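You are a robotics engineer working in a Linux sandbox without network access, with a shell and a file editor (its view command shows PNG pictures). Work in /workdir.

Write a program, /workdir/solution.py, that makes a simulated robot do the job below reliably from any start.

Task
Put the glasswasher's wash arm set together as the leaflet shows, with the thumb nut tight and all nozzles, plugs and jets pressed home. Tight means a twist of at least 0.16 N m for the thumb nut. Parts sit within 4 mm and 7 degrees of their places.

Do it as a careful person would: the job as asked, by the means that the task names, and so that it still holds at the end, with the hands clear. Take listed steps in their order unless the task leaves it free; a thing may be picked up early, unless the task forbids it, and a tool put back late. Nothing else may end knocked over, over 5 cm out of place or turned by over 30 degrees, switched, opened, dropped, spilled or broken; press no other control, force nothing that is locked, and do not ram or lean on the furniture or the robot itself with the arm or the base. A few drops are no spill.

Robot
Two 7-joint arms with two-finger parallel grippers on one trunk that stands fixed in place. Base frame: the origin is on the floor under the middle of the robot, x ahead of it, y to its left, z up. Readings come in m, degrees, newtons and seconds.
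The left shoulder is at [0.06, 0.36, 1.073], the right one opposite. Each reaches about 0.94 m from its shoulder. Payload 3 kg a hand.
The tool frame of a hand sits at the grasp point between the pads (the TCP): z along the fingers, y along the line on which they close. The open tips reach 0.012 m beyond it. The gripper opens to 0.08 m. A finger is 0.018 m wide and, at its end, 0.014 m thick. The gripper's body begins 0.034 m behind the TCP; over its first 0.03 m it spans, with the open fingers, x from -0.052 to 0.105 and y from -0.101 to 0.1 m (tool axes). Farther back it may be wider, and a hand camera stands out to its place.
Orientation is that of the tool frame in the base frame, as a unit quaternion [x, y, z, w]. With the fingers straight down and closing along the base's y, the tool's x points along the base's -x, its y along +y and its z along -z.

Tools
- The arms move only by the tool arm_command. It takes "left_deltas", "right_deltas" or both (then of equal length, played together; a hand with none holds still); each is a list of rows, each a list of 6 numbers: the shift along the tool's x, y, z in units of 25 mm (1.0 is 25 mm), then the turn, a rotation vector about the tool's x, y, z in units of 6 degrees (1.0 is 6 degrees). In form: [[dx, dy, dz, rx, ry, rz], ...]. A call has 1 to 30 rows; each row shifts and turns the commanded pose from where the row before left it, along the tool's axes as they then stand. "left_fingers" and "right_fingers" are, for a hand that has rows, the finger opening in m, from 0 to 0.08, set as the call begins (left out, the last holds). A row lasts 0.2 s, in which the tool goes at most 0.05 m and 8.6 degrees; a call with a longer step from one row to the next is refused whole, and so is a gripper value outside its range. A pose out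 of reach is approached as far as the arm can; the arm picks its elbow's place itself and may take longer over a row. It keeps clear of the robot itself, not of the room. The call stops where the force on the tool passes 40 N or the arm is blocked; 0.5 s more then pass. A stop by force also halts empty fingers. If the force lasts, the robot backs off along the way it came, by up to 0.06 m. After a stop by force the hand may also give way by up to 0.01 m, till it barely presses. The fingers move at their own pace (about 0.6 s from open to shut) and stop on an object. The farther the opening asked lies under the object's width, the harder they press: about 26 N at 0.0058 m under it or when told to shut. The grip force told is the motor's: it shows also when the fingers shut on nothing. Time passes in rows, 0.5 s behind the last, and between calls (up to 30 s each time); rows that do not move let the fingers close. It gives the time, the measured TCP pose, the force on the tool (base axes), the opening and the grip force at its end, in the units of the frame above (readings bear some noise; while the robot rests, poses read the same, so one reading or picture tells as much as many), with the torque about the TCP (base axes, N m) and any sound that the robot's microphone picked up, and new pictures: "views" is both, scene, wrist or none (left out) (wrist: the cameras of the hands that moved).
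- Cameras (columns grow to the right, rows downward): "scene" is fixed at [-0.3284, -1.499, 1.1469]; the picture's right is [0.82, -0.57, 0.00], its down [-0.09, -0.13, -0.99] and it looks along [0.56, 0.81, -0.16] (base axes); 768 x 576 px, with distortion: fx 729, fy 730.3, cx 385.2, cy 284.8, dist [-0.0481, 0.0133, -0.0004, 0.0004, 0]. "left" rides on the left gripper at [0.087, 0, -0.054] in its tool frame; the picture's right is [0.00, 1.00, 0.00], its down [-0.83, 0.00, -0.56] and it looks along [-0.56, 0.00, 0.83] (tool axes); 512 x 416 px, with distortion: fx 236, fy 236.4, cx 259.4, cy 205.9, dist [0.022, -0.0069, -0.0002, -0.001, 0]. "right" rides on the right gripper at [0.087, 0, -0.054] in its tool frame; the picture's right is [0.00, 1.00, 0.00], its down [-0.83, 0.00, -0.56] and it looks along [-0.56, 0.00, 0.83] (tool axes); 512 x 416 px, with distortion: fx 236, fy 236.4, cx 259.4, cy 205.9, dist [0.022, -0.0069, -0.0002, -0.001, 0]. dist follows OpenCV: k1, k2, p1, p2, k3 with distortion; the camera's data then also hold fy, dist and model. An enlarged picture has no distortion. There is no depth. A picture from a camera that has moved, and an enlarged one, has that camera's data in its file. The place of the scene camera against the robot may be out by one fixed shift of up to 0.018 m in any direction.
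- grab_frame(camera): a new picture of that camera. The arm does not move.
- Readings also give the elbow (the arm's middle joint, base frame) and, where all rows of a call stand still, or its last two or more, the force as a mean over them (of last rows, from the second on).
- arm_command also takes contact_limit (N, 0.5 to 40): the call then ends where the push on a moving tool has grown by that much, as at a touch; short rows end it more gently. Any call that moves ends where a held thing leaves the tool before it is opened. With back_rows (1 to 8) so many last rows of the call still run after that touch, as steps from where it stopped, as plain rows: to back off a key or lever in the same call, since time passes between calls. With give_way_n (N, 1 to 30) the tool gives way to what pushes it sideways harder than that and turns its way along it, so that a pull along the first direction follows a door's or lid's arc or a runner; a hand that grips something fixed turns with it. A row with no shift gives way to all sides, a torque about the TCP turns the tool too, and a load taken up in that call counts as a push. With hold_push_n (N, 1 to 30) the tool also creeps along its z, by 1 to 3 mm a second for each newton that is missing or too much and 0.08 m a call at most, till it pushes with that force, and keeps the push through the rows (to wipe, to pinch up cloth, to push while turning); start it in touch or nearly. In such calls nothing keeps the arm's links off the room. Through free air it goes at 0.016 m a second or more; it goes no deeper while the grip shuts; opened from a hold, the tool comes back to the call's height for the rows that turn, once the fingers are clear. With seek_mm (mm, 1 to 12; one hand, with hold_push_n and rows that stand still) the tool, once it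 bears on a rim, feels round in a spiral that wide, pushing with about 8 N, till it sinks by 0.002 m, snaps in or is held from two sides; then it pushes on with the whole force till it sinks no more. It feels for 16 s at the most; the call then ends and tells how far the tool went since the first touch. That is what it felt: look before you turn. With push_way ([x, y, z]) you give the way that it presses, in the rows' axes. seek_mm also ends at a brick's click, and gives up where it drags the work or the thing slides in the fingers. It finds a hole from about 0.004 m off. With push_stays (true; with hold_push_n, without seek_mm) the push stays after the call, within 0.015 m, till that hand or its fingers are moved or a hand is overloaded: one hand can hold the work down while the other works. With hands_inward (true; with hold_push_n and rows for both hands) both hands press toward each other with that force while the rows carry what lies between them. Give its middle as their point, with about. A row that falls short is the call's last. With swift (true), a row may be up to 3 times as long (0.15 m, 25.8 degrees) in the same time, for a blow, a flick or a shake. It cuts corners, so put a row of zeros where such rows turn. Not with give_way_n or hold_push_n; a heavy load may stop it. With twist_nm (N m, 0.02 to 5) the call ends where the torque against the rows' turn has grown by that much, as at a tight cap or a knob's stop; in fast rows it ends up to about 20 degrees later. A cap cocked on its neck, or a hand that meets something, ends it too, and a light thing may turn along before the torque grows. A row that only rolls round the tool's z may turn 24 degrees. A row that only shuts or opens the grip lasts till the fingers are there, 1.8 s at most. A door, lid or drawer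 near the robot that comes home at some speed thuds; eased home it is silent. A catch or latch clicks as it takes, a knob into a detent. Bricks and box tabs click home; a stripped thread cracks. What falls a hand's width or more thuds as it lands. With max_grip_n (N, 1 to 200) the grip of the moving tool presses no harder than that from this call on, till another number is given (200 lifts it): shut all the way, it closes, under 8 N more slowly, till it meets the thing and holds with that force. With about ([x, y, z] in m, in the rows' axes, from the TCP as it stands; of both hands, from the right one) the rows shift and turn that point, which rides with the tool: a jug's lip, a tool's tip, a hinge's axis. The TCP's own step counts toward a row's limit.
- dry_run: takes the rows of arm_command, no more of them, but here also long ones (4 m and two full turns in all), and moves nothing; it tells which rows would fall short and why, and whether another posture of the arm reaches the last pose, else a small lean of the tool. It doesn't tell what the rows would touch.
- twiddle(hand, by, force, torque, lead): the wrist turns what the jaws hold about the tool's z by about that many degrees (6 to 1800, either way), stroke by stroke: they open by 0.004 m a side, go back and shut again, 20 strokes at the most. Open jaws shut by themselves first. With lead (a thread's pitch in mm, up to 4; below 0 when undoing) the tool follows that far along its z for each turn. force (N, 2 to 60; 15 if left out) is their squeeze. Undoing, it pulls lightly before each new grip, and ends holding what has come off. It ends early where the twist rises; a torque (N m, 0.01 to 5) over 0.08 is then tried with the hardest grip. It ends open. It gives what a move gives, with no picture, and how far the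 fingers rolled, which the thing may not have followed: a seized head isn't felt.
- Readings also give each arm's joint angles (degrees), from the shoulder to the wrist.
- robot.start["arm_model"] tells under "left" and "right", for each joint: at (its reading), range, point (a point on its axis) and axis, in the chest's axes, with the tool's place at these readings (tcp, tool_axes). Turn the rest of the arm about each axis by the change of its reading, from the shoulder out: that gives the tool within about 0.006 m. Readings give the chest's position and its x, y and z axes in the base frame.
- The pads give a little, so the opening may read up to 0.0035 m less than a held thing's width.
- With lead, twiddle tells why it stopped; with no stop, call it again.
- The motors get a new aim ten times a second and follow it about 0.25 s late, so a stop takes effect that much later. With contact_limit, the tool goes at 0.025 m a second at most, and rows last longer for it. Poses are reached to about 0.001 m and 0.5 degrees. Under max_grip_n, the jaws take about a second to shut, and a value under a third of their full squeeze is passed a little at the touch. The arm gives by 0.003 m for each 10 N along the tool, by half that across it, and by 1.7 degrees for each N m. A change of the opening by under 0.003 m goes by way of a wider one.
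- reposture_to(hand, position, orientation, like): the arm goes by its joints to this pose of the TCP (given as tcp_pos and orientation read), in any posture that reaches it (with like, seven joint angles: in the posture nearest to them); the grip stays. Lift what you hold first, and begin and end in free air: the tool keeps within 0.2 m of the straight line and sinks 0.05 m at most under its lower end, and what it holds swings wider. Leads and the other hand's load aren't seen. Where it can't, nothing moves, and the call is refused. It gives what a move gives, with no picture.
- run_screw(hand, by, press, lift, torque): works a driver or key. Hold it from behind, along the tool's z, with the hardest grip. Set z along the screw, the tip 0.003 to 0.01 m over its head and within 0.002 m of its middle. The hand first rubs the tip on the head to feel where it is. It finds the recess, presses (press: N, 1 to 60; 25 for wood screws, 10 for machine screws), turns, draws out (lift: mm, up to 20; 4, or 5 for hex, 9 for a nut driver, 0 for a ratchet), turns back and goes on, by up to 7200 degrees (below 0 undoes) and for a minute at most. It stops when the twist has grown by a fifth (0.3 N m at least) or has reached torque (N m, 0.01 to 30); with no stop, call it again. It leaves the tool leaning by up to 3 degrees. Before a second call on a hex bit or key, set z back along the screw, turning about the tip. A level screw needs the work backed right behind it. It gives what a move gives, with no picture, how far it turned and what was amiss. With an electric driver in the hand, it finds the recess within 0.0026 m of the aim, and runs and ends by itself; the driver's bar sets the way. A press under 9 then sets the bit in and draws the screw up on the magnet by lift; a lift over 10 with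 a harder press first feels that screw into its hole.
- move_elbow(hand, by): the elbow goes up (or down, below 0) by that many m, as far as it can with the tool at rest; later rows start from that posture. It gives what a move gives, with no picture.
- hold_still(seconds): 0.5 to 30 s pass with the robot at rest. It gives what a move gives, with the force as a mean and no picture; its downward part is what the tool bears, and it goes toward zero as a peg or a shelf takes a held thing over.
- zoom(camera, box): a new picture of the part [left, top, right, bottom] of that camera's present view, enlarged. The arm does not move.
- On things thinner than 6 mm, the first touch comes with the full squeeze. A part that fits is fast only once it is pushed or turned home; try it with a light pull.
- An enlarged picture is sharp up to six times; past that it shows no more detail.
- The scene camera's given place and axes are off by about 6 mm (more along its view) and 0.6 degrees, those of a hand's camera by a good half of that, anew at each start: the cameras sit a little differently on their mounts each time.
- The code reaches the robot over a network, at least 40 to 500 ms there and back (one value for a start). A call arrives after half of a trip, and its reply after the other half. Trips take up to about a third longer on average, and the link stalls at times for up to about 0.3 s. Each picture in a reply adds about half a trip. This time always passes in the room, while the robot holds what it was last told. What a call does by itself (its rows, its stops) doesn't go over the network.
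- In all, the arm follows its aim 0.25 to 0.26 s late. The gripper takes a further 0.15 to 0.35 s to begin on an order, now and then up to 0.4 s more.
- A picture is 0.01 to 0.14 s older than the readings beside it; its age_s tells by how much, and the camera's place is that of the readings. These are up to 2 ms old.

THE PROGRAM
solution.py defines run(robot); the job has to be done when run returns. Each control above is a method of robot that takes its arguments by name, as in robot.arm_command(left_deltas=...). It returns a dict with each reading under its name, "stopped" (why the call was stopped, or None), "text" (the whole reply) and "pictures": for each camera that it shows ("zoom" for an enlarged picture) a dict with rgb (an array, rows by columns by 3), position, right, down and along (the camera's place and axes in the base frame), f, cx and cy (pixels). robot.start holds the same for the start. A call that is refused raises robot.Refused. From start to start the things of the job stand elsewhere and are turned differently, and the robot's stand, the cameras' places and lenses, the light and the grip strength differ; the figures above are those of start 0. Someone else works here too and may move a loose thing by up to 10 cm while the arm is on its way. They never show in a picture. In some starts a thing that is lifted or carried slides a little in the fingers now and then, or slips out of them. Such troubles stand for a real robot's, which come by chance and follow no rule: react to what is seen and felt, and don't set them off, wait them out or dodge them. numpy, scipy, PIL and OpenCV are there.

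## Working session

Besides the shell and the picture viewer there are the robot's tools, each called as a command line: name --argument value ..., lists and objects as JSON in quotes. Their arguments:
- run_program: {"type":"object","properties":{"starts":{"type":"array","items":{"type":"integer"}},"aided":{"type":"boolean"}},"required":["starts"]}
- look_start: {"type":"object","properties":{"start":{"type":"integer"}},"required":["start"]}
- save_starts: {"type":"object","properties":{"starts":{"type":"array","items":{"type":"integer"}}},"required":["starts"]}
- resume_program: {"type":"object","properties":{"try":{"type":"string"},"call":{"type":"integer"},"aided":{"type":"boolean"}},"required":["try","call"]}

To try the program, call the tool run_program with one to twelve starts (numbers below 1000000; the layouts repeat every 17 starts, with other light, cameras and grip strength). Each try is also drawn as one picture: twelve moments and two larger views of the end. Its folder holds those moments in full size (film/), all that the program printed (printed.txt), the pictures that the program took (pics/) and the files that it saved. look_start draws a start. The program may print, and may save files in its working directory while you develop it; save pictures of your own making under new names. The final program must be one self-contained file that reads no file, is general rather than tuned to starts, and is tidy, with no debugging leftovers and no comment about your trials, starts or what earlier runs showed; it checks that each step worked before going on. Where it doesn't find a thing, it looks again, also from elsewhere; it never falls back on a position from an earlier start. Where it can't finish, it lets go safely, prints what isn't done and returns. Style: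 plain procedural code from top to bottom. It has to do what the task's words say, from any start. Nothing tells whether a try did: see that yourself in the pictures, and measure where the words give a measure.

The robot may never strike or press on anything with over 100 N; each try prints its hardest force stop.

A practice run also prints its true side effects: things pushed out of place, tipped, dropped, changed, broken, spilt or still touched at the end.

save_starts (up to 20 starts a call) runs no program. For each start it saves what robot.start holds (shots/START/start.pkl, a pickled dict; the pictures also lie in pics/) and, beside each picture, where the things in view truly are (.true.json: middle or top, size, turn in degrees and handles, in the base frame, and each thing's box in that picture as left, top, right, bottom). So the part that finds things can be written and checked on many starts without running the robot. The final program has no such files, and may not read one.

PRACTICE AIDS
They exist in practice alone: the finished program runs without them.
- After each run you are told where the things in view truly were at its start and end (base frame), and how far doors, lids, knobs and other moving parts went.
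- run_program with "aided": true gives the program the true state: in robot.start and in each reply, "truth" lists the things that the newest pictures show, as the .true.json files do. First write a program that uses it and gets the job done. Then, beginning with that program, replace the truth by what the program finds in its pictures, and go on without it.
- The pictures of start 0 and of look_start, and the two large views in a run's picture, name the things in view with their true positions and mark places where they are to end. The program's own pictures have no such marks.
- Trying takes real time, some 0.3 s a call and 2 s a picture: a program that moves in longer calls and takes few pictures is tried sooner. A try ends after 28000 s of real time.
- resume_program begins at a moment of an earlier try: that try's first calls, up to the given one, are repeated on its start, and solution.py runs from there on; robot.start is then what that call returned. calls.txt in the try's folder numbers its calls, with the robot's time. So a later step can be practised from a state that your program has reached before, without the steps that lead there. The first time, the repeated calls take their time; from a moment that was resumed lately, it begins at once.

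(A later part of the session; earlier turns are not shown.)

```bash
cd /workdir; ls; wc -l src/*; cat dev/mk.sh; cat src/10_base.py src/20_motion.py
```

```text
__pycache__
dev
mosaic.py
pics
runs
shots
solution.py
src
start0
  104 src/10_base.py
  108 src/20_motion.py
  103 src/30_camera.py
   83 src/35_shapes.py
  187 src/40_fit.py
  267 src/50_room.py
  222 src/60_find.py
  209 src/65_survey.py
  274 src/70_plan.py
  223 src/80_handle.py
  346 src/85_mount.py
 2126 total
#!/bin/bash
cd /workdir; cat src/*.py $( [ -n "$1" ] && echo dev/devlog.py ) $( [ -n "$1" ] && [ "$1" != log ] && echo dev/$1.py ) > solution.py; python3 -m py_compile solution.py && wc -l solution.py
"""Puts the glasswasher's wash arm set together.

Lengths are metres and angles degrees. A pose is a 4 x 4 matrix in the base frame.
"""
import itertools

import cv2
import numpy as np
from scipy.ndimage import binary_fill_holes
from scipy.spatial import KDTree
from scipy.spatial.transform import Rotation

MM = 0.001
HANDS = ("left", "right")
SIDE = {"left": 1, "right": -1}
OTHER = {"left": "right", "right": "left"}
UP = np.array([0.0, 0.0, 1.0])
FINGERS_DOWN = np.diag([-1.0, 1.0, -1.0])

# What is known of the robot and of the bench. run() fills both.
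rig = {}
bench = {}


class Trouble(Exception):
    """A step did not work."""


def first(entry):
    return entry[0]


def second(entry):
    return entry[1]


# ---------------------------------------------------------------- geometry

def unit(v):
    v = np.asarray(v, float)
    return v / max(np.linalg.norm(v), 1e-12)


def turn(axis, degrees):
    return Rotation.from_rotvec(unit(axis) * np.radians(degrees)).as_matrix()


def turn_between(a, b):
    """The least rotation that takes direction a to direction b."""
    axis = np.cross(a, b)
    if np.linalg.norm(axis) < 1e-9:
        axis = np.cross(a, [0.6, 0.64, 0.48])
    return turn(axis, angle_between(a, b))


def angle_between(a, b):
    return np.degrees(np.arccos(np.clip(unit(a) @ unit(b), -1, 1)))


def rotation_vector(rotation):
    return Rotation.from_matrix(rotation).as_rotvec(degrees=True)


def wrap(angle, period=360):
    return (angle + period / 2) % period - period / 2


def bearing(v):
    return np.degrees(np.arctan2(v[1], v[0]))


def level(yaw):
    """The level unit vector with this bearing."""
    return turn(UP, yaw)[:, 0]


def pose(position=(0, 0, 0), rotation=np.eye(3)):
    result = np.eye(4)
    result[:3, :3] = rotation
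    result[:3, 3] = position
    return result


def inverse(p):
    return pose(-p[:3, :3].T @ p[:3, 3], p[:3, :3].T)


def apply(p, points):
    return np.asarray(points, float) @ p[:3, :3].T + p[:3, 3]


def shifted(p, by):
    return pose(p[:3, 3] + by, p[:3, :3])


def distance(a, b):
    return np.linalg.norm(a[:3, 3] - b[:3, 3])


def hand_rotation(yaw=0, pitch=0, roll=0):
    """Fingers down. Yaw is the way the camera faces, and pitch lifts its gaze."""
    return turn(UP, yaw) @ FINGERS_DOWN @ turn([0, 1, 0], -pitch) @ turn([1, 0, 0], roll)


# ---------------------------------------------------------------- moving the arms

def call(control, **arguments):
    reply = getattr(rig["robot"], control)(**arguments)
    if "left_tcp_pos" in reply:
        rig["reading"] = reply
    rig["snaps"] += "snap" in str(reply.get("heard"))
    return reply


def tcp(hand):
    reading = rig["reading"]
    return pose(reading[hand + "_tcp_pos"], Rotation.from_quat(reading[hand + "_orientation"]).as_matrix())


def opening(hand):
    return rig["reading"][hand + "_grip_width"]


def force(hand):
    return np.array(rig["reading"][hand + "_ft_force"])


def shoulder(hand):
    return np.array(rig["reading"]["chest position"]) + [0.06, 0.36 * SIDE[hand], 0]


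def stretch(hand, goal):
    """How far the wrist is from the shoulder at this pose. The arm is straight at 0.72 m."""
    wrist = goal[:3, 3] - 0.207 * goal[:3, 2] - shoulder(hand)
    along = wrist @ goal[:3, 2]
    return np.hypot(along, np.linalg.norm(wrist - along * goal[:3, 2]) - 0.088)


def heading(hand, goal):
    """The hand's yaw, counted through the range of its last joint."""
    quaternion = Rotation.from_matrix(goal[:3, :3] @ FINGERS_DOWN).as_quat()
    middle = bearing(goal[:3, 3] - shoulder(hand)) - 45 * SIDE[hand]
    return middle + wrap(np.degrees(2 * np.arctan2(quaternion[2], quaternion[3])) - middle)


def line(hand, start, goal, pace=0.04, swing=8.0):
    """Poses along the straight way from start to goal, turning the way the wrist can."""
    yaws = [heading(hand, p) for p in (start, goal)]
    leans = [rotation_vector(turn(UP, -yaw) @ p[:3, :3] @ FINGERS_DOWN) for yaw, p in zip(yaws, (start, goal))]
    angle = np.hypot(yaws[1] - yaws[0], np.linalg.norm(leans[1] - leans[0]))
    count = int(np.ceil(max(distance(start, goal) / pace, angle / swing, 1)))
    poses = []
    for share in np.arange(1, count + 1) / count:
        lean = Rotation.from_rotvec(leans[0] + share * (leans[1] - leans[0]), degrees=True).as_matrix()
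        rotation = turn(UP, yaws[0] + share * (yaws[1] - yaws[0])) @ lean @ FINGERS_DOWN
        poses.append(pose(start[:3, 3] + share * (goal[:3, 3] - start[:3, 3]), rotation))
    return poses


def path(hand, start, goals, pace=0.04, swing=8.0):
    poses = [start]
    for goal in goals:
        poses += line(hand, poses[-1], goal, pace, swing)
    return poses


def rows_of(poses):
    steps = [inverse(a) @ b for a, b in zip(poses, poses[1:])]
    return [[*map(float, s[:3, 3] / 0.025), *map(float, rotation_vector(s[:3, :3]) / 6)] for s in steps]


def move(hand, *goals, pace=0.04, swing=8.0, rest=0, fingers=None, **options):
    """Moves the hand in straight lines through the goals. Returns why it stopped early, or None."""
    poses = path(hand, rig["aim"][hand], goals, pace, swing)
    rows = rows_of(poses + [poses[-1]] * rest)
    if fingers is not None:
        options[hand + "_fingers"] = float(np.clip(fingers, 0, 0.08))
    stopped = None
    while rows and not stopped:
        reply = call("arm_command", **{hand + "_deltas": rows[:30]}, **options)
        stopped = reply["stopped"] or ("out of reach" if "out of reach" in reply["text"] else None)
        rows = rows[30:]
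    strayed = distance(tcp(hand), poses[-1]) > 6 * MM
    rig["aim"][hand] = tcp(hand) if stopped or strayed or "hold_push_n" in options else poses[-1]
    return stopped


def ease_down(hand, goal, lifts=(12, 8, 4, 0)):
    """Comes down on the goal in steps (mm above it). Each makes up for half the error that the last one left."""
    for lift in lifts:
        stopped = move(hand, shifted(goal, lift * MM * UP), rest=1)
        if stopped:
            raise Trouble(f"the {hand} hand was stopped on its way down ({stopped})")
        aim, here = rig["aim"][hand], tcp(hand)
        error = np.concatenate([(here - aim)[:3, 3] * [1, 1, 0], rotation_vector(here[:3, :3] @ aim[:3, :3].T)])
        rig["aim"][hand] = nudged(aim, error / 2, np.eye(3))


def push_down(hand, newtons):
    """Presses straight down for a moment."""
    move(hand, rig["aim"][hand], rest=8, hold_push_n=newtons, push_way=[float(v) for v in -tcp(hand)[2, :3]])


def lift_hand(hand, height, **options):
    return move(hand, shifted(rig["aim"][hand], height * UP), pace=0.012, rest=1, **options)


def set_fingers(hand, width, **options):
    move(hand, rig["aim"][hand], fingers=width, **options)
    return opening(hand)
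```

```bash
cd /workdir; cat src/30_camera.py src/35_shapes.py src/40_fit.py
```

```text
# ---------------------------------------------------------------- cameras

def given_pose(picture):
    axes = np.column_stack([picture["right"], picture["down"], picture["along"]])
    return pose(picture["position"], Rotation.from_matrix(axes).as_matrix())


def view_of(hand, picture):
    """A picture with its camera's corrected pose, the pose of the hand, and the fingers and the load in front of it."""
    given = given_pose(picture)
    tool, load = given @ inverse(rig["mount"][hand]), load_of(hand)
    in_front = [(fingers_shape(opening(hand)), tool)]
    if load:
        in_front.append((SHAPES[load["kind"]], tool @ load["in hand"]))
    rgb = np.ascontiguousarray(picture["rgb"])
    f, middle = picture["f"], np.array([picture["cx"], picture["cy"]])
    if "dist" in picture:
        lens = np.array([[f, 0, middle[0]], [0, picture["fy"], middle[1]], [0, 0, 1]])
        plain = np.array([[f, 0, middle[0]], [0, f, middle[1]], [0, 0, 1]])
        rgb = cv2.undistort(rgb, lens, np.array(picture["dist"], float), None, plain)
    return {"hand": hand, "rgb": rgb, "f": f, "middle": middle, "camera": given @ rig["correction"][hand],
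            "tool": tool, "in front": in_front}


def camera_at(hand, tool):
    return tool @ rig["mount"][hand] @ rig["correction"][hand]


def project(view, points):
    local = apply(inverse(view["camera"]), points)
    return local[..., :2] / np.maximum(local[..., 2:], 0.01) * view["f"] + view["middle"]


def rays(view, pixels):
    flat = (np.asarray(pixels, float) - view["middle"]) / view["f"]
    return np.concatenate([flat, np.ones_like(flat[..., :1])], axis=-1) @ view["camera"][:3, :3].T


def at_height(view, pixels, z):
    origin, ray = view["camera"][:3, 3], rays(view, pixels)
    return origin + ray * ((z - origin[2]) / np.minimum(ray[..., 2:], -1e-3))


def look(hand, points, margin=0.01):
    """An enlarged picture that takes in these points and a margin round them."""
    lens = rig["lens"][hand]
    size = np.array(lens["rgb"].shape[1::-1], float)
    local = apply(inverse(camera_at(hand, tcp(hand))), np.reshape(points, (-1, 3)))
    depth = np.maximum(local[:, 2:], 0.03)
    pixels = local[:, :2] / depth * lens["f"] + [lens["cx"], lens["cy"]]
    spare = margin / depth * lens["f"]
    low = np.clip((pixels - spare).min(axis=0), 0, size)
    high = np.clip((pixels + spare).max(axis=0), 0, size)
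    half = size * np.clip(((high - low) / size).max(), 1 / 6, 1) / 2
    middle = np.clip((low + high) / 2, half, size - half)
    box = [int(round(v)) for v in (*(middle - half), *(middle + half))]
    return view_of(hand, call("zoom", camera=hand, box=box)["pictures"]["zoom"])


def look_over(hand):
    """The part of the camera's field that the fingers leave free, pieced together from enlargements."""
    lens = rig["lens"][hand]
    height, width = lens["rgb"].shape[:2]
    across, down = int(0.42 * width), int(0.42 * height)
    tiles = []
    for left, top in itertools.product((width // 2 - across + 2, width // 2 - 2), (0, down - 4)):
        box = [left, top, left + across, top + down]
        tiles.append(view_of(hand, call("zoom", camera=hand, box=box)["pictures"]["zoom"]))
    whole = dict(tiles[0], rgb=np.zeros((int(1.95 * height), int(1.96 * width), 3), np.float32))
    for tile in tiles:
        scale = whole["f"] / tile["f"]
        placing = np.column_stack([scale * np.eye(2), whole["middle"] - scale * tile["middle"]])
        size = whole["rgb"].shape[1::-1]
        piece = cv2.warpAffine(tile["rgb"], placing, size, borderMode=cv2.BORDER_REPLICATE).astype(np.float32)
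        covered = cv2.warpAffine(np.ones(tile["rgb"].shape[:2], np.uint8), placing, size, flags=cv2.INTER_NEAREST) > 0
        shared = covered & (whole["rgb"].min(axis=-1) > 10)
        gain = np.median(whole["rgb"][shared] / (piece[shared] + 0.5)) if shared.any() else 1
        whole["rgb"][covered] = gain * piece[covered]
    return dict(whole, rgb=np.uint8(whole["rgb"].round().clip(0, 255)))


def look_wide(hand):
    return view_of(hand, call("grab_frame", camera=hand)["pictures"][hand])


def calibrate(hand):
    """Finds the camera's colour cast, and how it really sits on the hand from the way it sees the open fingers."""
    lens = rig["lens"][hand] = call("grab_frame", camera=hand)["pictures"][hand]
    mount = rig["mount"][hand] = inverse(tcp(hand)) @ given_pose(lens)
    rig["correction"][hand] = np.eye(4)
    colours = np.float32(lens["rgb"]).reshape(-1, 3)
    greys = colours[(colours.max(axis=1) < 250) & (colours.min(axis=1) > np.maximum(0.7 * colours.max(axis=1), 40))]
    rig["white"][hand] = np.median(greys.mean(axis=1, keepdims=True) / greys, axis=0)
    fingers = dict(fingers_shape(opening(hand)), boxes=[])
    views = []
    for edges in np.split(fingers["lines"], 2):
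        view = look(hand, apply(tcp(hand), edges), 10 * MM)
        views.append({"rgb": view["rgb"], "f": view["f"], "middle": view["middle"], "camera": mount, "in front": []})
    seen, support = fit(fingers, np.eye(4), views, (9, 9, 16), 0.5, mount[:3, :3])
    rig["correction"][hand] = inverse(seen @ mount) @ mount
    return support > 0.6


# ---------------------------------------------------------------- the shapes of things (mm)

def make_shape(profile=(), rims=(), lines=(), boxes=(), holes=()):
    """A shape in its own frame: z is up and the origin is in the middle of its underside.

    profile: (radius, z) of a turned body; boxes: (low corner, high corner); holes: (x, radius, floor z).
    Its visible edges are the profile's outline, rims (x, radius, z) and lines (one end, other end).
    """
    parts = {"profile": profile, "rims": rims, "lines": lines, "boxes": boxes, "holes": holes}
    return {name: np.array(value, float) * MM for name, value in parts.items()}


def on_both_fingers(points, width):
    one = np.array(points) + [0, width / 2 / MM, 0]
    return np.concatenate([one, one * [1, -1, 1]])


def finger_blocks(width):
    """Boxes round the two fingers (tool frame) when they are this far apart."""
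    blocks = [[(-9.5, -1, -7.5), (9.5, 15, 12)], [(-10.5, 8, -15), (10.5, 21, -7)], [(-11, 11, -34), (11, 27, -15)]]
    return np.sort(on_both_fingers(blocks, width), axis=1)


def fingers_shape(width):
    """The two fingers, with the edges of theirs that the hand's camera sees."""
    edges = [[(6.50, -1.26, 10.59), (6.51, 8.06, 10.84)], [(9.11, 9.41, 6.17), (9.11, 9.47, -6.02)],
             [(8.55, 8.00, -6.87), (-8.55, 7.99, -6.90)], [(-9.30, 7.59, -6.10), (-9.30, 0.50, -5.91)],
             [(-8.86, 0.22, -5.83), (-8.64, 0.05, -0.27)], [(-8.92, 8.41, -7.32), (-10.05, 16.38, -21.19)],
             [(9.05, 16.10, -7.34), (10.42, 23.65, -20.71)]]
    return make_shape(lines=on_both_fingers(edges, width), boxes=finger_blocks(width))


def turned_shape(profile, rims, bore=None):
    return make_shape(profile, [(0, radius, z) for radius, z in rims], holes=[(0, bore, -1)] if bore else ())


def peg_shape(stem, shoulder, head, crown, height, dot=None):
    """A head on a stem, given by their radii and the heights where the head begins and ends."""
    profile = [(stem - 1.2, 0), (stem, 1.2), (stem, shoulder), (head, shoulder + 0.01), (head, height - 3), (crown, height)]
    return turned_shape(profile, profile[:2] + profile[3:] + ([(dot, height)] if dot else []))


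def bar_shape(length, width, height, holes, saddle=False):
    """An arm along x. Its holes are (distance from the middle, radius) on either side of the bore."""
    low, high = (-length / 2, -width / 2, 0), (length / 2, width / 2, height)
    corners = [np.where(choice, high, low) for choice in itertools.product((0, 1), repeat=3)]
    lines = [(corners[i], corners[i + k]) for i in range(8) for k in (1, 2, 4) if not i & k]
    boxes = [(low, high)]
    for side in (-1, 1) if saddle else ():
        cheek = [(11.7 * side, 16.01), (11.7 * side, 22.7), (15.8 * side, 27.2), (16.4 * side, 27.2), (16.4 * side, 16.01)]
        lines += [((x, -12, z), (x, 12, z)) for x, z in cheek[:2] + cheek[3:]]
        lines += [((a[0], y, a[1]), (b[0], y, b[1])) for y in (-12, 12) for a, b in zip(cheek, cheek[1:])]
        boxes += [np.sort([(inner * side, -12, 16), (16.4 * side, 12, top)], axis=0) for inner, top in ((11.7, 22.7), (14.8, 25.8))]
    holes = [(0, 7.4, -1)] + [(side * x, radius, 4) for side in (-1, 1) for x, radius in holes]
    return make_shape(rims=[(x, radius, height) for x, radius, _ in holes], lines=lines, boxes=boxes, holes=holes)


SPINDLE = [(7, 34.01), (7, 79), (5.7, 81), (3.7, 81.01), (3.7, 92.6), (2.95, 94)]
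SHAPES = {
    "hub": turned_shape([(78, 0), (78, 3), (71.5, 12), (20.3, 12.01), (20.3, 30), (18, 34), *SPINDLE],
                        [(78, 3), (71.5, 12), (20.3, 12.02), (18, 34), (7, 34.02), (5.7, 81), (2.95, 94)]),
    "spindle": turned_shape(SPINDLE, [(5.7, 81), (2.95, 94)]),
    "strainer": turned_shape([(28.8, 0), (28.8, 20)], [(28.8, 0), (28.8, 20), (22.7, 20)], 20.6),
    "ring": turned_shape([(14.9, 0), (14.9, 8)], [(14.9, 0), (14.9, 8), (7.45, 7)], 7.45),
    "wash arm": bar_shape(292, 32, 16, [(40, 4.7), (69, 4.7), (98, 4.7), (130, 7.15)], saddle=True),
    "rinse arm": bar_shape(244, 21.6, 14, [(58, 3.8), (108, 3.8)]),
    "nut": turned_shape([(10.8, 0), (10.8, 16), (16.6, 16.01), (16.6, 25.8), (14.5, 28)],
                        [(10.8, 0), (16.6, 16.02), (16.6, 25.8), (14.5, 28)]),
    "nozzle": peg_shape(4.5, 10, 7.5, 5.7, 25, 2.95),
    "plug": peg_shape(6.9, 10, 11, 9.4, 23),
    "jet": peg_shape(3.5, 9, 6.1, 4.1, 23, 1.15),
}
COUNTS = {"hub": 1, "wash arm": 1, "rinse arm": 1, "strainer": 1, "nozzle": 6, "plug": 2, "jet": 4, "nut": 1, "ring": 2}
PEGS = ("nozzle", "plug", "jet")
ARMS = ("wash arm", "rinse arm")

# The leaflet: what goes on the spindle, with the height of its seat, and then which holes of which arm the pegs take.
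STACK = (("strainer", 12), ("ring", 34), ("wash arm", 42), ("rinse arm", 58), ("ring", 72), ("nut", 81))
HOLES = {"nozzle": ("wash arm", (40, 69, 98)), "plug": ("wash arm", (130,)), "jet": ("rinse arm", (58, 108))}
SPINDLE_SHOULDER = 81 * MM
SPINDLE_TOP = 94 * MM


# ---------------------------------------------------------------- fitting a shape to the edges in pictures

FAINT = 0.005


def inside(shape, points, skin=0.0):
    """Which of these points, given in the shape's own frame, lie deeper than skin in its material."""
    x, y, z = np.moveaxis(points, -1, 0)
    result = np.zeros(x.shape, bool)
    if len(shape["profile"]):
        radii, heights = shape["profile"].T
        result |= np.hypot(x, y) < np.interp(z, heights, radii, left=0, right=0) - skin
    for low, high in shape["boxes"]:
        result |= ((points > low + skin) & (points < high - skin)).all(axis=-1)
    for along, radius, floor in shape["holes"]:
        result &= (np.hypot(x - along, y) > radius + skin) | (z < floor)
    return result


def outline(shape, eye, spacing):
    """Points and directions along a shape's edges as seen from the eye, in the shape's own frame."""
    lines = list(shape["lines"])
    for (r0, z0), (r1, z1) in zip(shape["profile"], shape["profile"][1:]):
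        if z1 - z0 > 1.5 * MM:
            cosine = (r0 + (eye[2] - z0) * (r1 - r0) / (z1 - z0)) / max(np.hypot(*eye[:2]), 1e-6)
            for side in (-1, 1) if abs(cosine) < 1 else ():
                way = level(bearing(eye) + side * np.degrees(np.arccos(cosine)))
                lines.append((r0 * way + z0 * UP, r1 * way + z1 * UP))
    points, ways = [], []
    for a, b in lines:
        count = int(np.clip(np.linalg.norm(b - a) / spacing, 2, 60))
        points.append(a + (np.arange(count)[:, None] + 0.5) / count * (b - a))
        ways.append(np.tile(unit(b - a), (count, 1)))
    for along, radius, z in shape["rims"]:
        count = int(np.clip(2 * np.pi * radius / spacing, 12, 120))
        angles = np.arange(count) * 2 * np.pi / count
        cos, sin = np.cos(angles), np.sin(angles)
        points.append(np.column_stack([along + radius * cos, radius * sin, np.full(count, z)]))
        ways.append(np.column_stack([-sin, cos, np.zeros(count)]))
    return np.vstack(points), np.vstack(ways)


def visible_edges(shape, place, view, blockers=()):
    """The points of a shape's edges that a view shows (base frame), with their normals in the picture."""
    eye = apply(inverse(place), view["camera"][:3, 3])
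    points, ways = outline(shape, eye, 6 * np.linalg.norm(eye) / view["f"])
    ranges = np.linalg.norm(eye - points, axis=1, keepdims=True)
    steps = np.concatenate([[0.4, 0.8, 1.4, 2, 3], np.arange(4.5, 120, 3)])[:, None, None] * MM
    sight = points + (eye - points) * np.minimum(steps / ranges, 1)
    shown = ~inside(shape, sight, 0.05 * MM).any(axis=0)
    for other, other_place in blockers:
        shown &= ~inside(other, apply(inverse(other_place) @ place, sight)).any(axis=0)
    sight = eye + (points - eye) * np.minimum(np.arange(0.06, 0.17, 0.002)[:, None, None], ranges - 0.4 * MM) / ranges
    for other, other_place in view["in front"]:
        if other is not shape:
            shown &= ~inside(other, apply(inverse(other_place) @ place, sight)).any(axis=0)
    pixels = project(view, apply(place, points))
    shown &= ((pixels > 3) & (pixels < np.array(view["rgb"].shape[1::-1]) - 4)).all(axis=1)
    along = project(view, apply(place, points + 0.1 * MM * ways)) - pixels
    normals = along[:, ::-1] * [1, -1] / np.maximum(np.linalg.norm(along, axis=1, keepdims=True), 1e-9)
    return apply(place, points[shown]), normals[shown]


def sample(image, pixels):
    """Bilinear samples at an array (rows, columns, 2) of pixels."""
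    return cv2.remap(image, pixels.astype(np.float32), None, cv2.INTER_LINEAR).reshape(*pixels.shape[:2], -1)


def smooth(view):
    if "smooth" not in view:
        view["smooth"] = cv2.GaussianBlur(view["rgb"].astype(np.float32), (0, 0), 0.9)
    return view["smooth"]


def edge_field(image):
    """The thin edges of an image as vectors at twice their angle, of a length up to one."""
    gx, gy = (cv2.Sobel(image, cv2.CV_32F, *order, scale=1 / 8) for order in ((1, 0), (0, 1)))
    cos, sin = (gx * gx - gy * gy).mean(axis=-1), 2 * (gx * gy).mean(axis=-1)
    power = np.hypot(cos, sin) + 1e-9
    angle = np.arctan2(sin, cos) / 2
    grid = np.dstack(np.meshgrid(np.arange(image.shape[1]), np.arange(image.shape[0])))
    step = np.dstack([np.cos(angle), np.sin(angle)])
    ridge = (power >= sample(power, grid + step)[..., 0]) & (power > sample(power, grid - step)[..., 0])
    faint = (FAINT * (image.mean(axis=-1) + 40)) ** 2
    return np.dstack([cos, sin]) * (ridge * power / (power ** 2 + faint ** 2))[..., None]


def blurred_edges(view, blur):
    if "edges" not in view:
        view["edges"] = edge_field(view.get("tinted", smooth(view)))
    return cv2.GaussianBlur(view["edges"], (0, 0), blur) * np.float32(2.5 * blur)


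def pixel_rates(view, points, pivot, axes):
    """How the points' pixels move with shifts along the axes (m) and turns about them (degrees)."""
    motions = [np.broadcast_to(axis, points.shape) for axis in axes.T]
    motions += [np.cross(axis, points - pivot) * np.pi / 180 for axis in axes.T]
    here = project(view, points)
    return np.stack([(project(view, points + 1e-5 * m) - here) / 1e-5 for m in motions], axis=-1)


def nudged(place, change, axes):
    rotation = Rotation.from_rotvec(axes @ change[3:], degrees=True).as_matrix()
    return pose(place[:3, 3] + axes @ change[:3], rotation @ place[:3, :3])


def search(shape, place, views, spread, axes, blockers):
    """The best of many random poses within the spread, narrowed down over a few rounds."""
    parts = []
    for view in views:
        points, normals = visible_edges(shape, place, view, blockers)
        if len(points):
            every = len(points) // 150 + 1
            points, (nx, ny) = points[::every], normals[::every].T
            rates = pixel_rates(view, points, place[:3, 3], axes) * spread
            parts.append((view, project(view, points), rates, np.column_stack([nx * nx - ny * ny, 2 * nx * ny])))
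    if not parts:
        return place
    sway = np.mean([np.sqrt((rates ** 2).mean(axis=(0, 1))) for _, _, rates, _ in parts], axis=0)
    random = np.random.default_rng(0)
    changes = random.uniform(-1, 1, (2000, 6))
    blur = 1.5
    while np.prod(np.maximum(sway / blur, 1)) > 600:
        blur *= 1.2
    while True:
        scores = 0
        for view, pixels, rates, doubled in parts:
            moved = pixels + np.einsum("pij,nj->npi", rates, changes)
            scores = scores + (sample(blurred_edges(view, blur), moved) * doubled).sum(axis=(1, 2))
        best = changes[np.argsort(-scores)[:25]]
        if blur <= 1.5:
            return nudged(place, best[0] * spread, axes)
        jitter = random.normal(size=(30, 25, 6)) * np.minimum(0.6 * blur / np.maximum(sway, 1e-9), 0.3)
        changes = np.clip(np.vstack([best, (best + jitter).reshape(-1, 6)]), -1, 1)
        blur /= 1.6


def edges_near(view, pixels, normals, reach):
    """Offsets (pixels) and strengths (0 to 1) of the edges that cross each point's normal."""
    steps = np.arange(-reach - 2, reach + 3)
    across = pixels[:, None] + steps[None, :, None] * normals[:, None]
    along = (normals[:, ::-1] * [1, -1])[:, None]
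    profile = sum(sample(smooth(view), across + shift * along) for shift in (-2, 0, 2)) / 3
    slope = np.sqrt(((profile[:, 2:] - profile[:, :-2]) ** 2).mean(axis=-1)) / 2
    before, here, after = slope[:, :-2], slope[:, 1:-1], slope[:, 2:]
    peak = (here > before) & (here >= after)
    offsets = steps[2:-2] + np.where(peak, (after - before) / np.maximum(4 * here - 2 * before - 2 * after, 1e-6), 0)
    faint = FAINT * (profile[:, 2:-2].mean(axis=-1) + 40)
    return offsets, peak * here ** 4 / (here ** 4 + faint ** 4) * (here / slope.max(axis=1, keepdims=True).clip(1e-6)) ** 0.5


def refine(shape, place, views, spread, axes, blockers, anchor):
    """Draws the shape's edges onto the nearest edges in the views. Also gives the share that found one."""
    support = 0.0
    for width in (3.0, 2.0, 1.4, 1.0):
        found = []
        for view in views:
            points, normals = visible_edges(shape, place, view, blockers)
            if len(points):
                rates = np.einsum("pi,pij->pj", normals, pixel_rates(view, points, place[:3, 3], axes))
                found.append((rates * spread, *edges_near(view, project(view, points), normals, int(3 * width) + 1)))
        if sum(len(part[0]) for part in found) < 12:
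            return place, 0.0
        rates, offsets, strengths = (np.concatenate(part) for part in zip(*found))
        drift = np.concatenate([axes.T @ (place[:3, 3] - anchor[:3, 3]),
                                axes.T @ rotation_vector(place[:3, :3] @ anchor[:3, :3].T)]) / spread
        change = np.zeros(6)
        for _ in range(6):
            match = strengths * np.exp(-0.5 * ((offsets - (rates @ change)[:, None]) / width) ** 2)
            shares = match / (match.sum(axis=1, keepdims=True) + 0.1) / (3 * width) ** 2
            change = np.linalg.solve(rates.T * shares.sum(axis=1) @ rates + 4 * np.eye(6),
                                     rates.T @ (shares * offsets).sum(axis=1) - 4 * drift)
        place = nudged(place, change * spread, axes)
        support = (strengths * (np.abs(offsets - (rates @ change)[:, None]) < 1.5)).max(axis=1).mean()
    return place, float(support)


def fit(shape, place, views, shift, tilt, axes=np.eye(3), blockers=()):
    """The pose near place at which the shape best fits the views, and how well it does (0 to 1).

    shift (mm) and tilt (degrees) say how far it may be off along and about each of the axes.
    """
    spread = np.maximum(np.concatenate([np.broadcast_to(shift, 3) * MM, np.broadcast_to(tilt, 3)]), 1e-6)
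    rough = search(shape, place, views, spread, axes, blockers)
    return refine(shape, rough, views, spread, axes, blockers, place)
```

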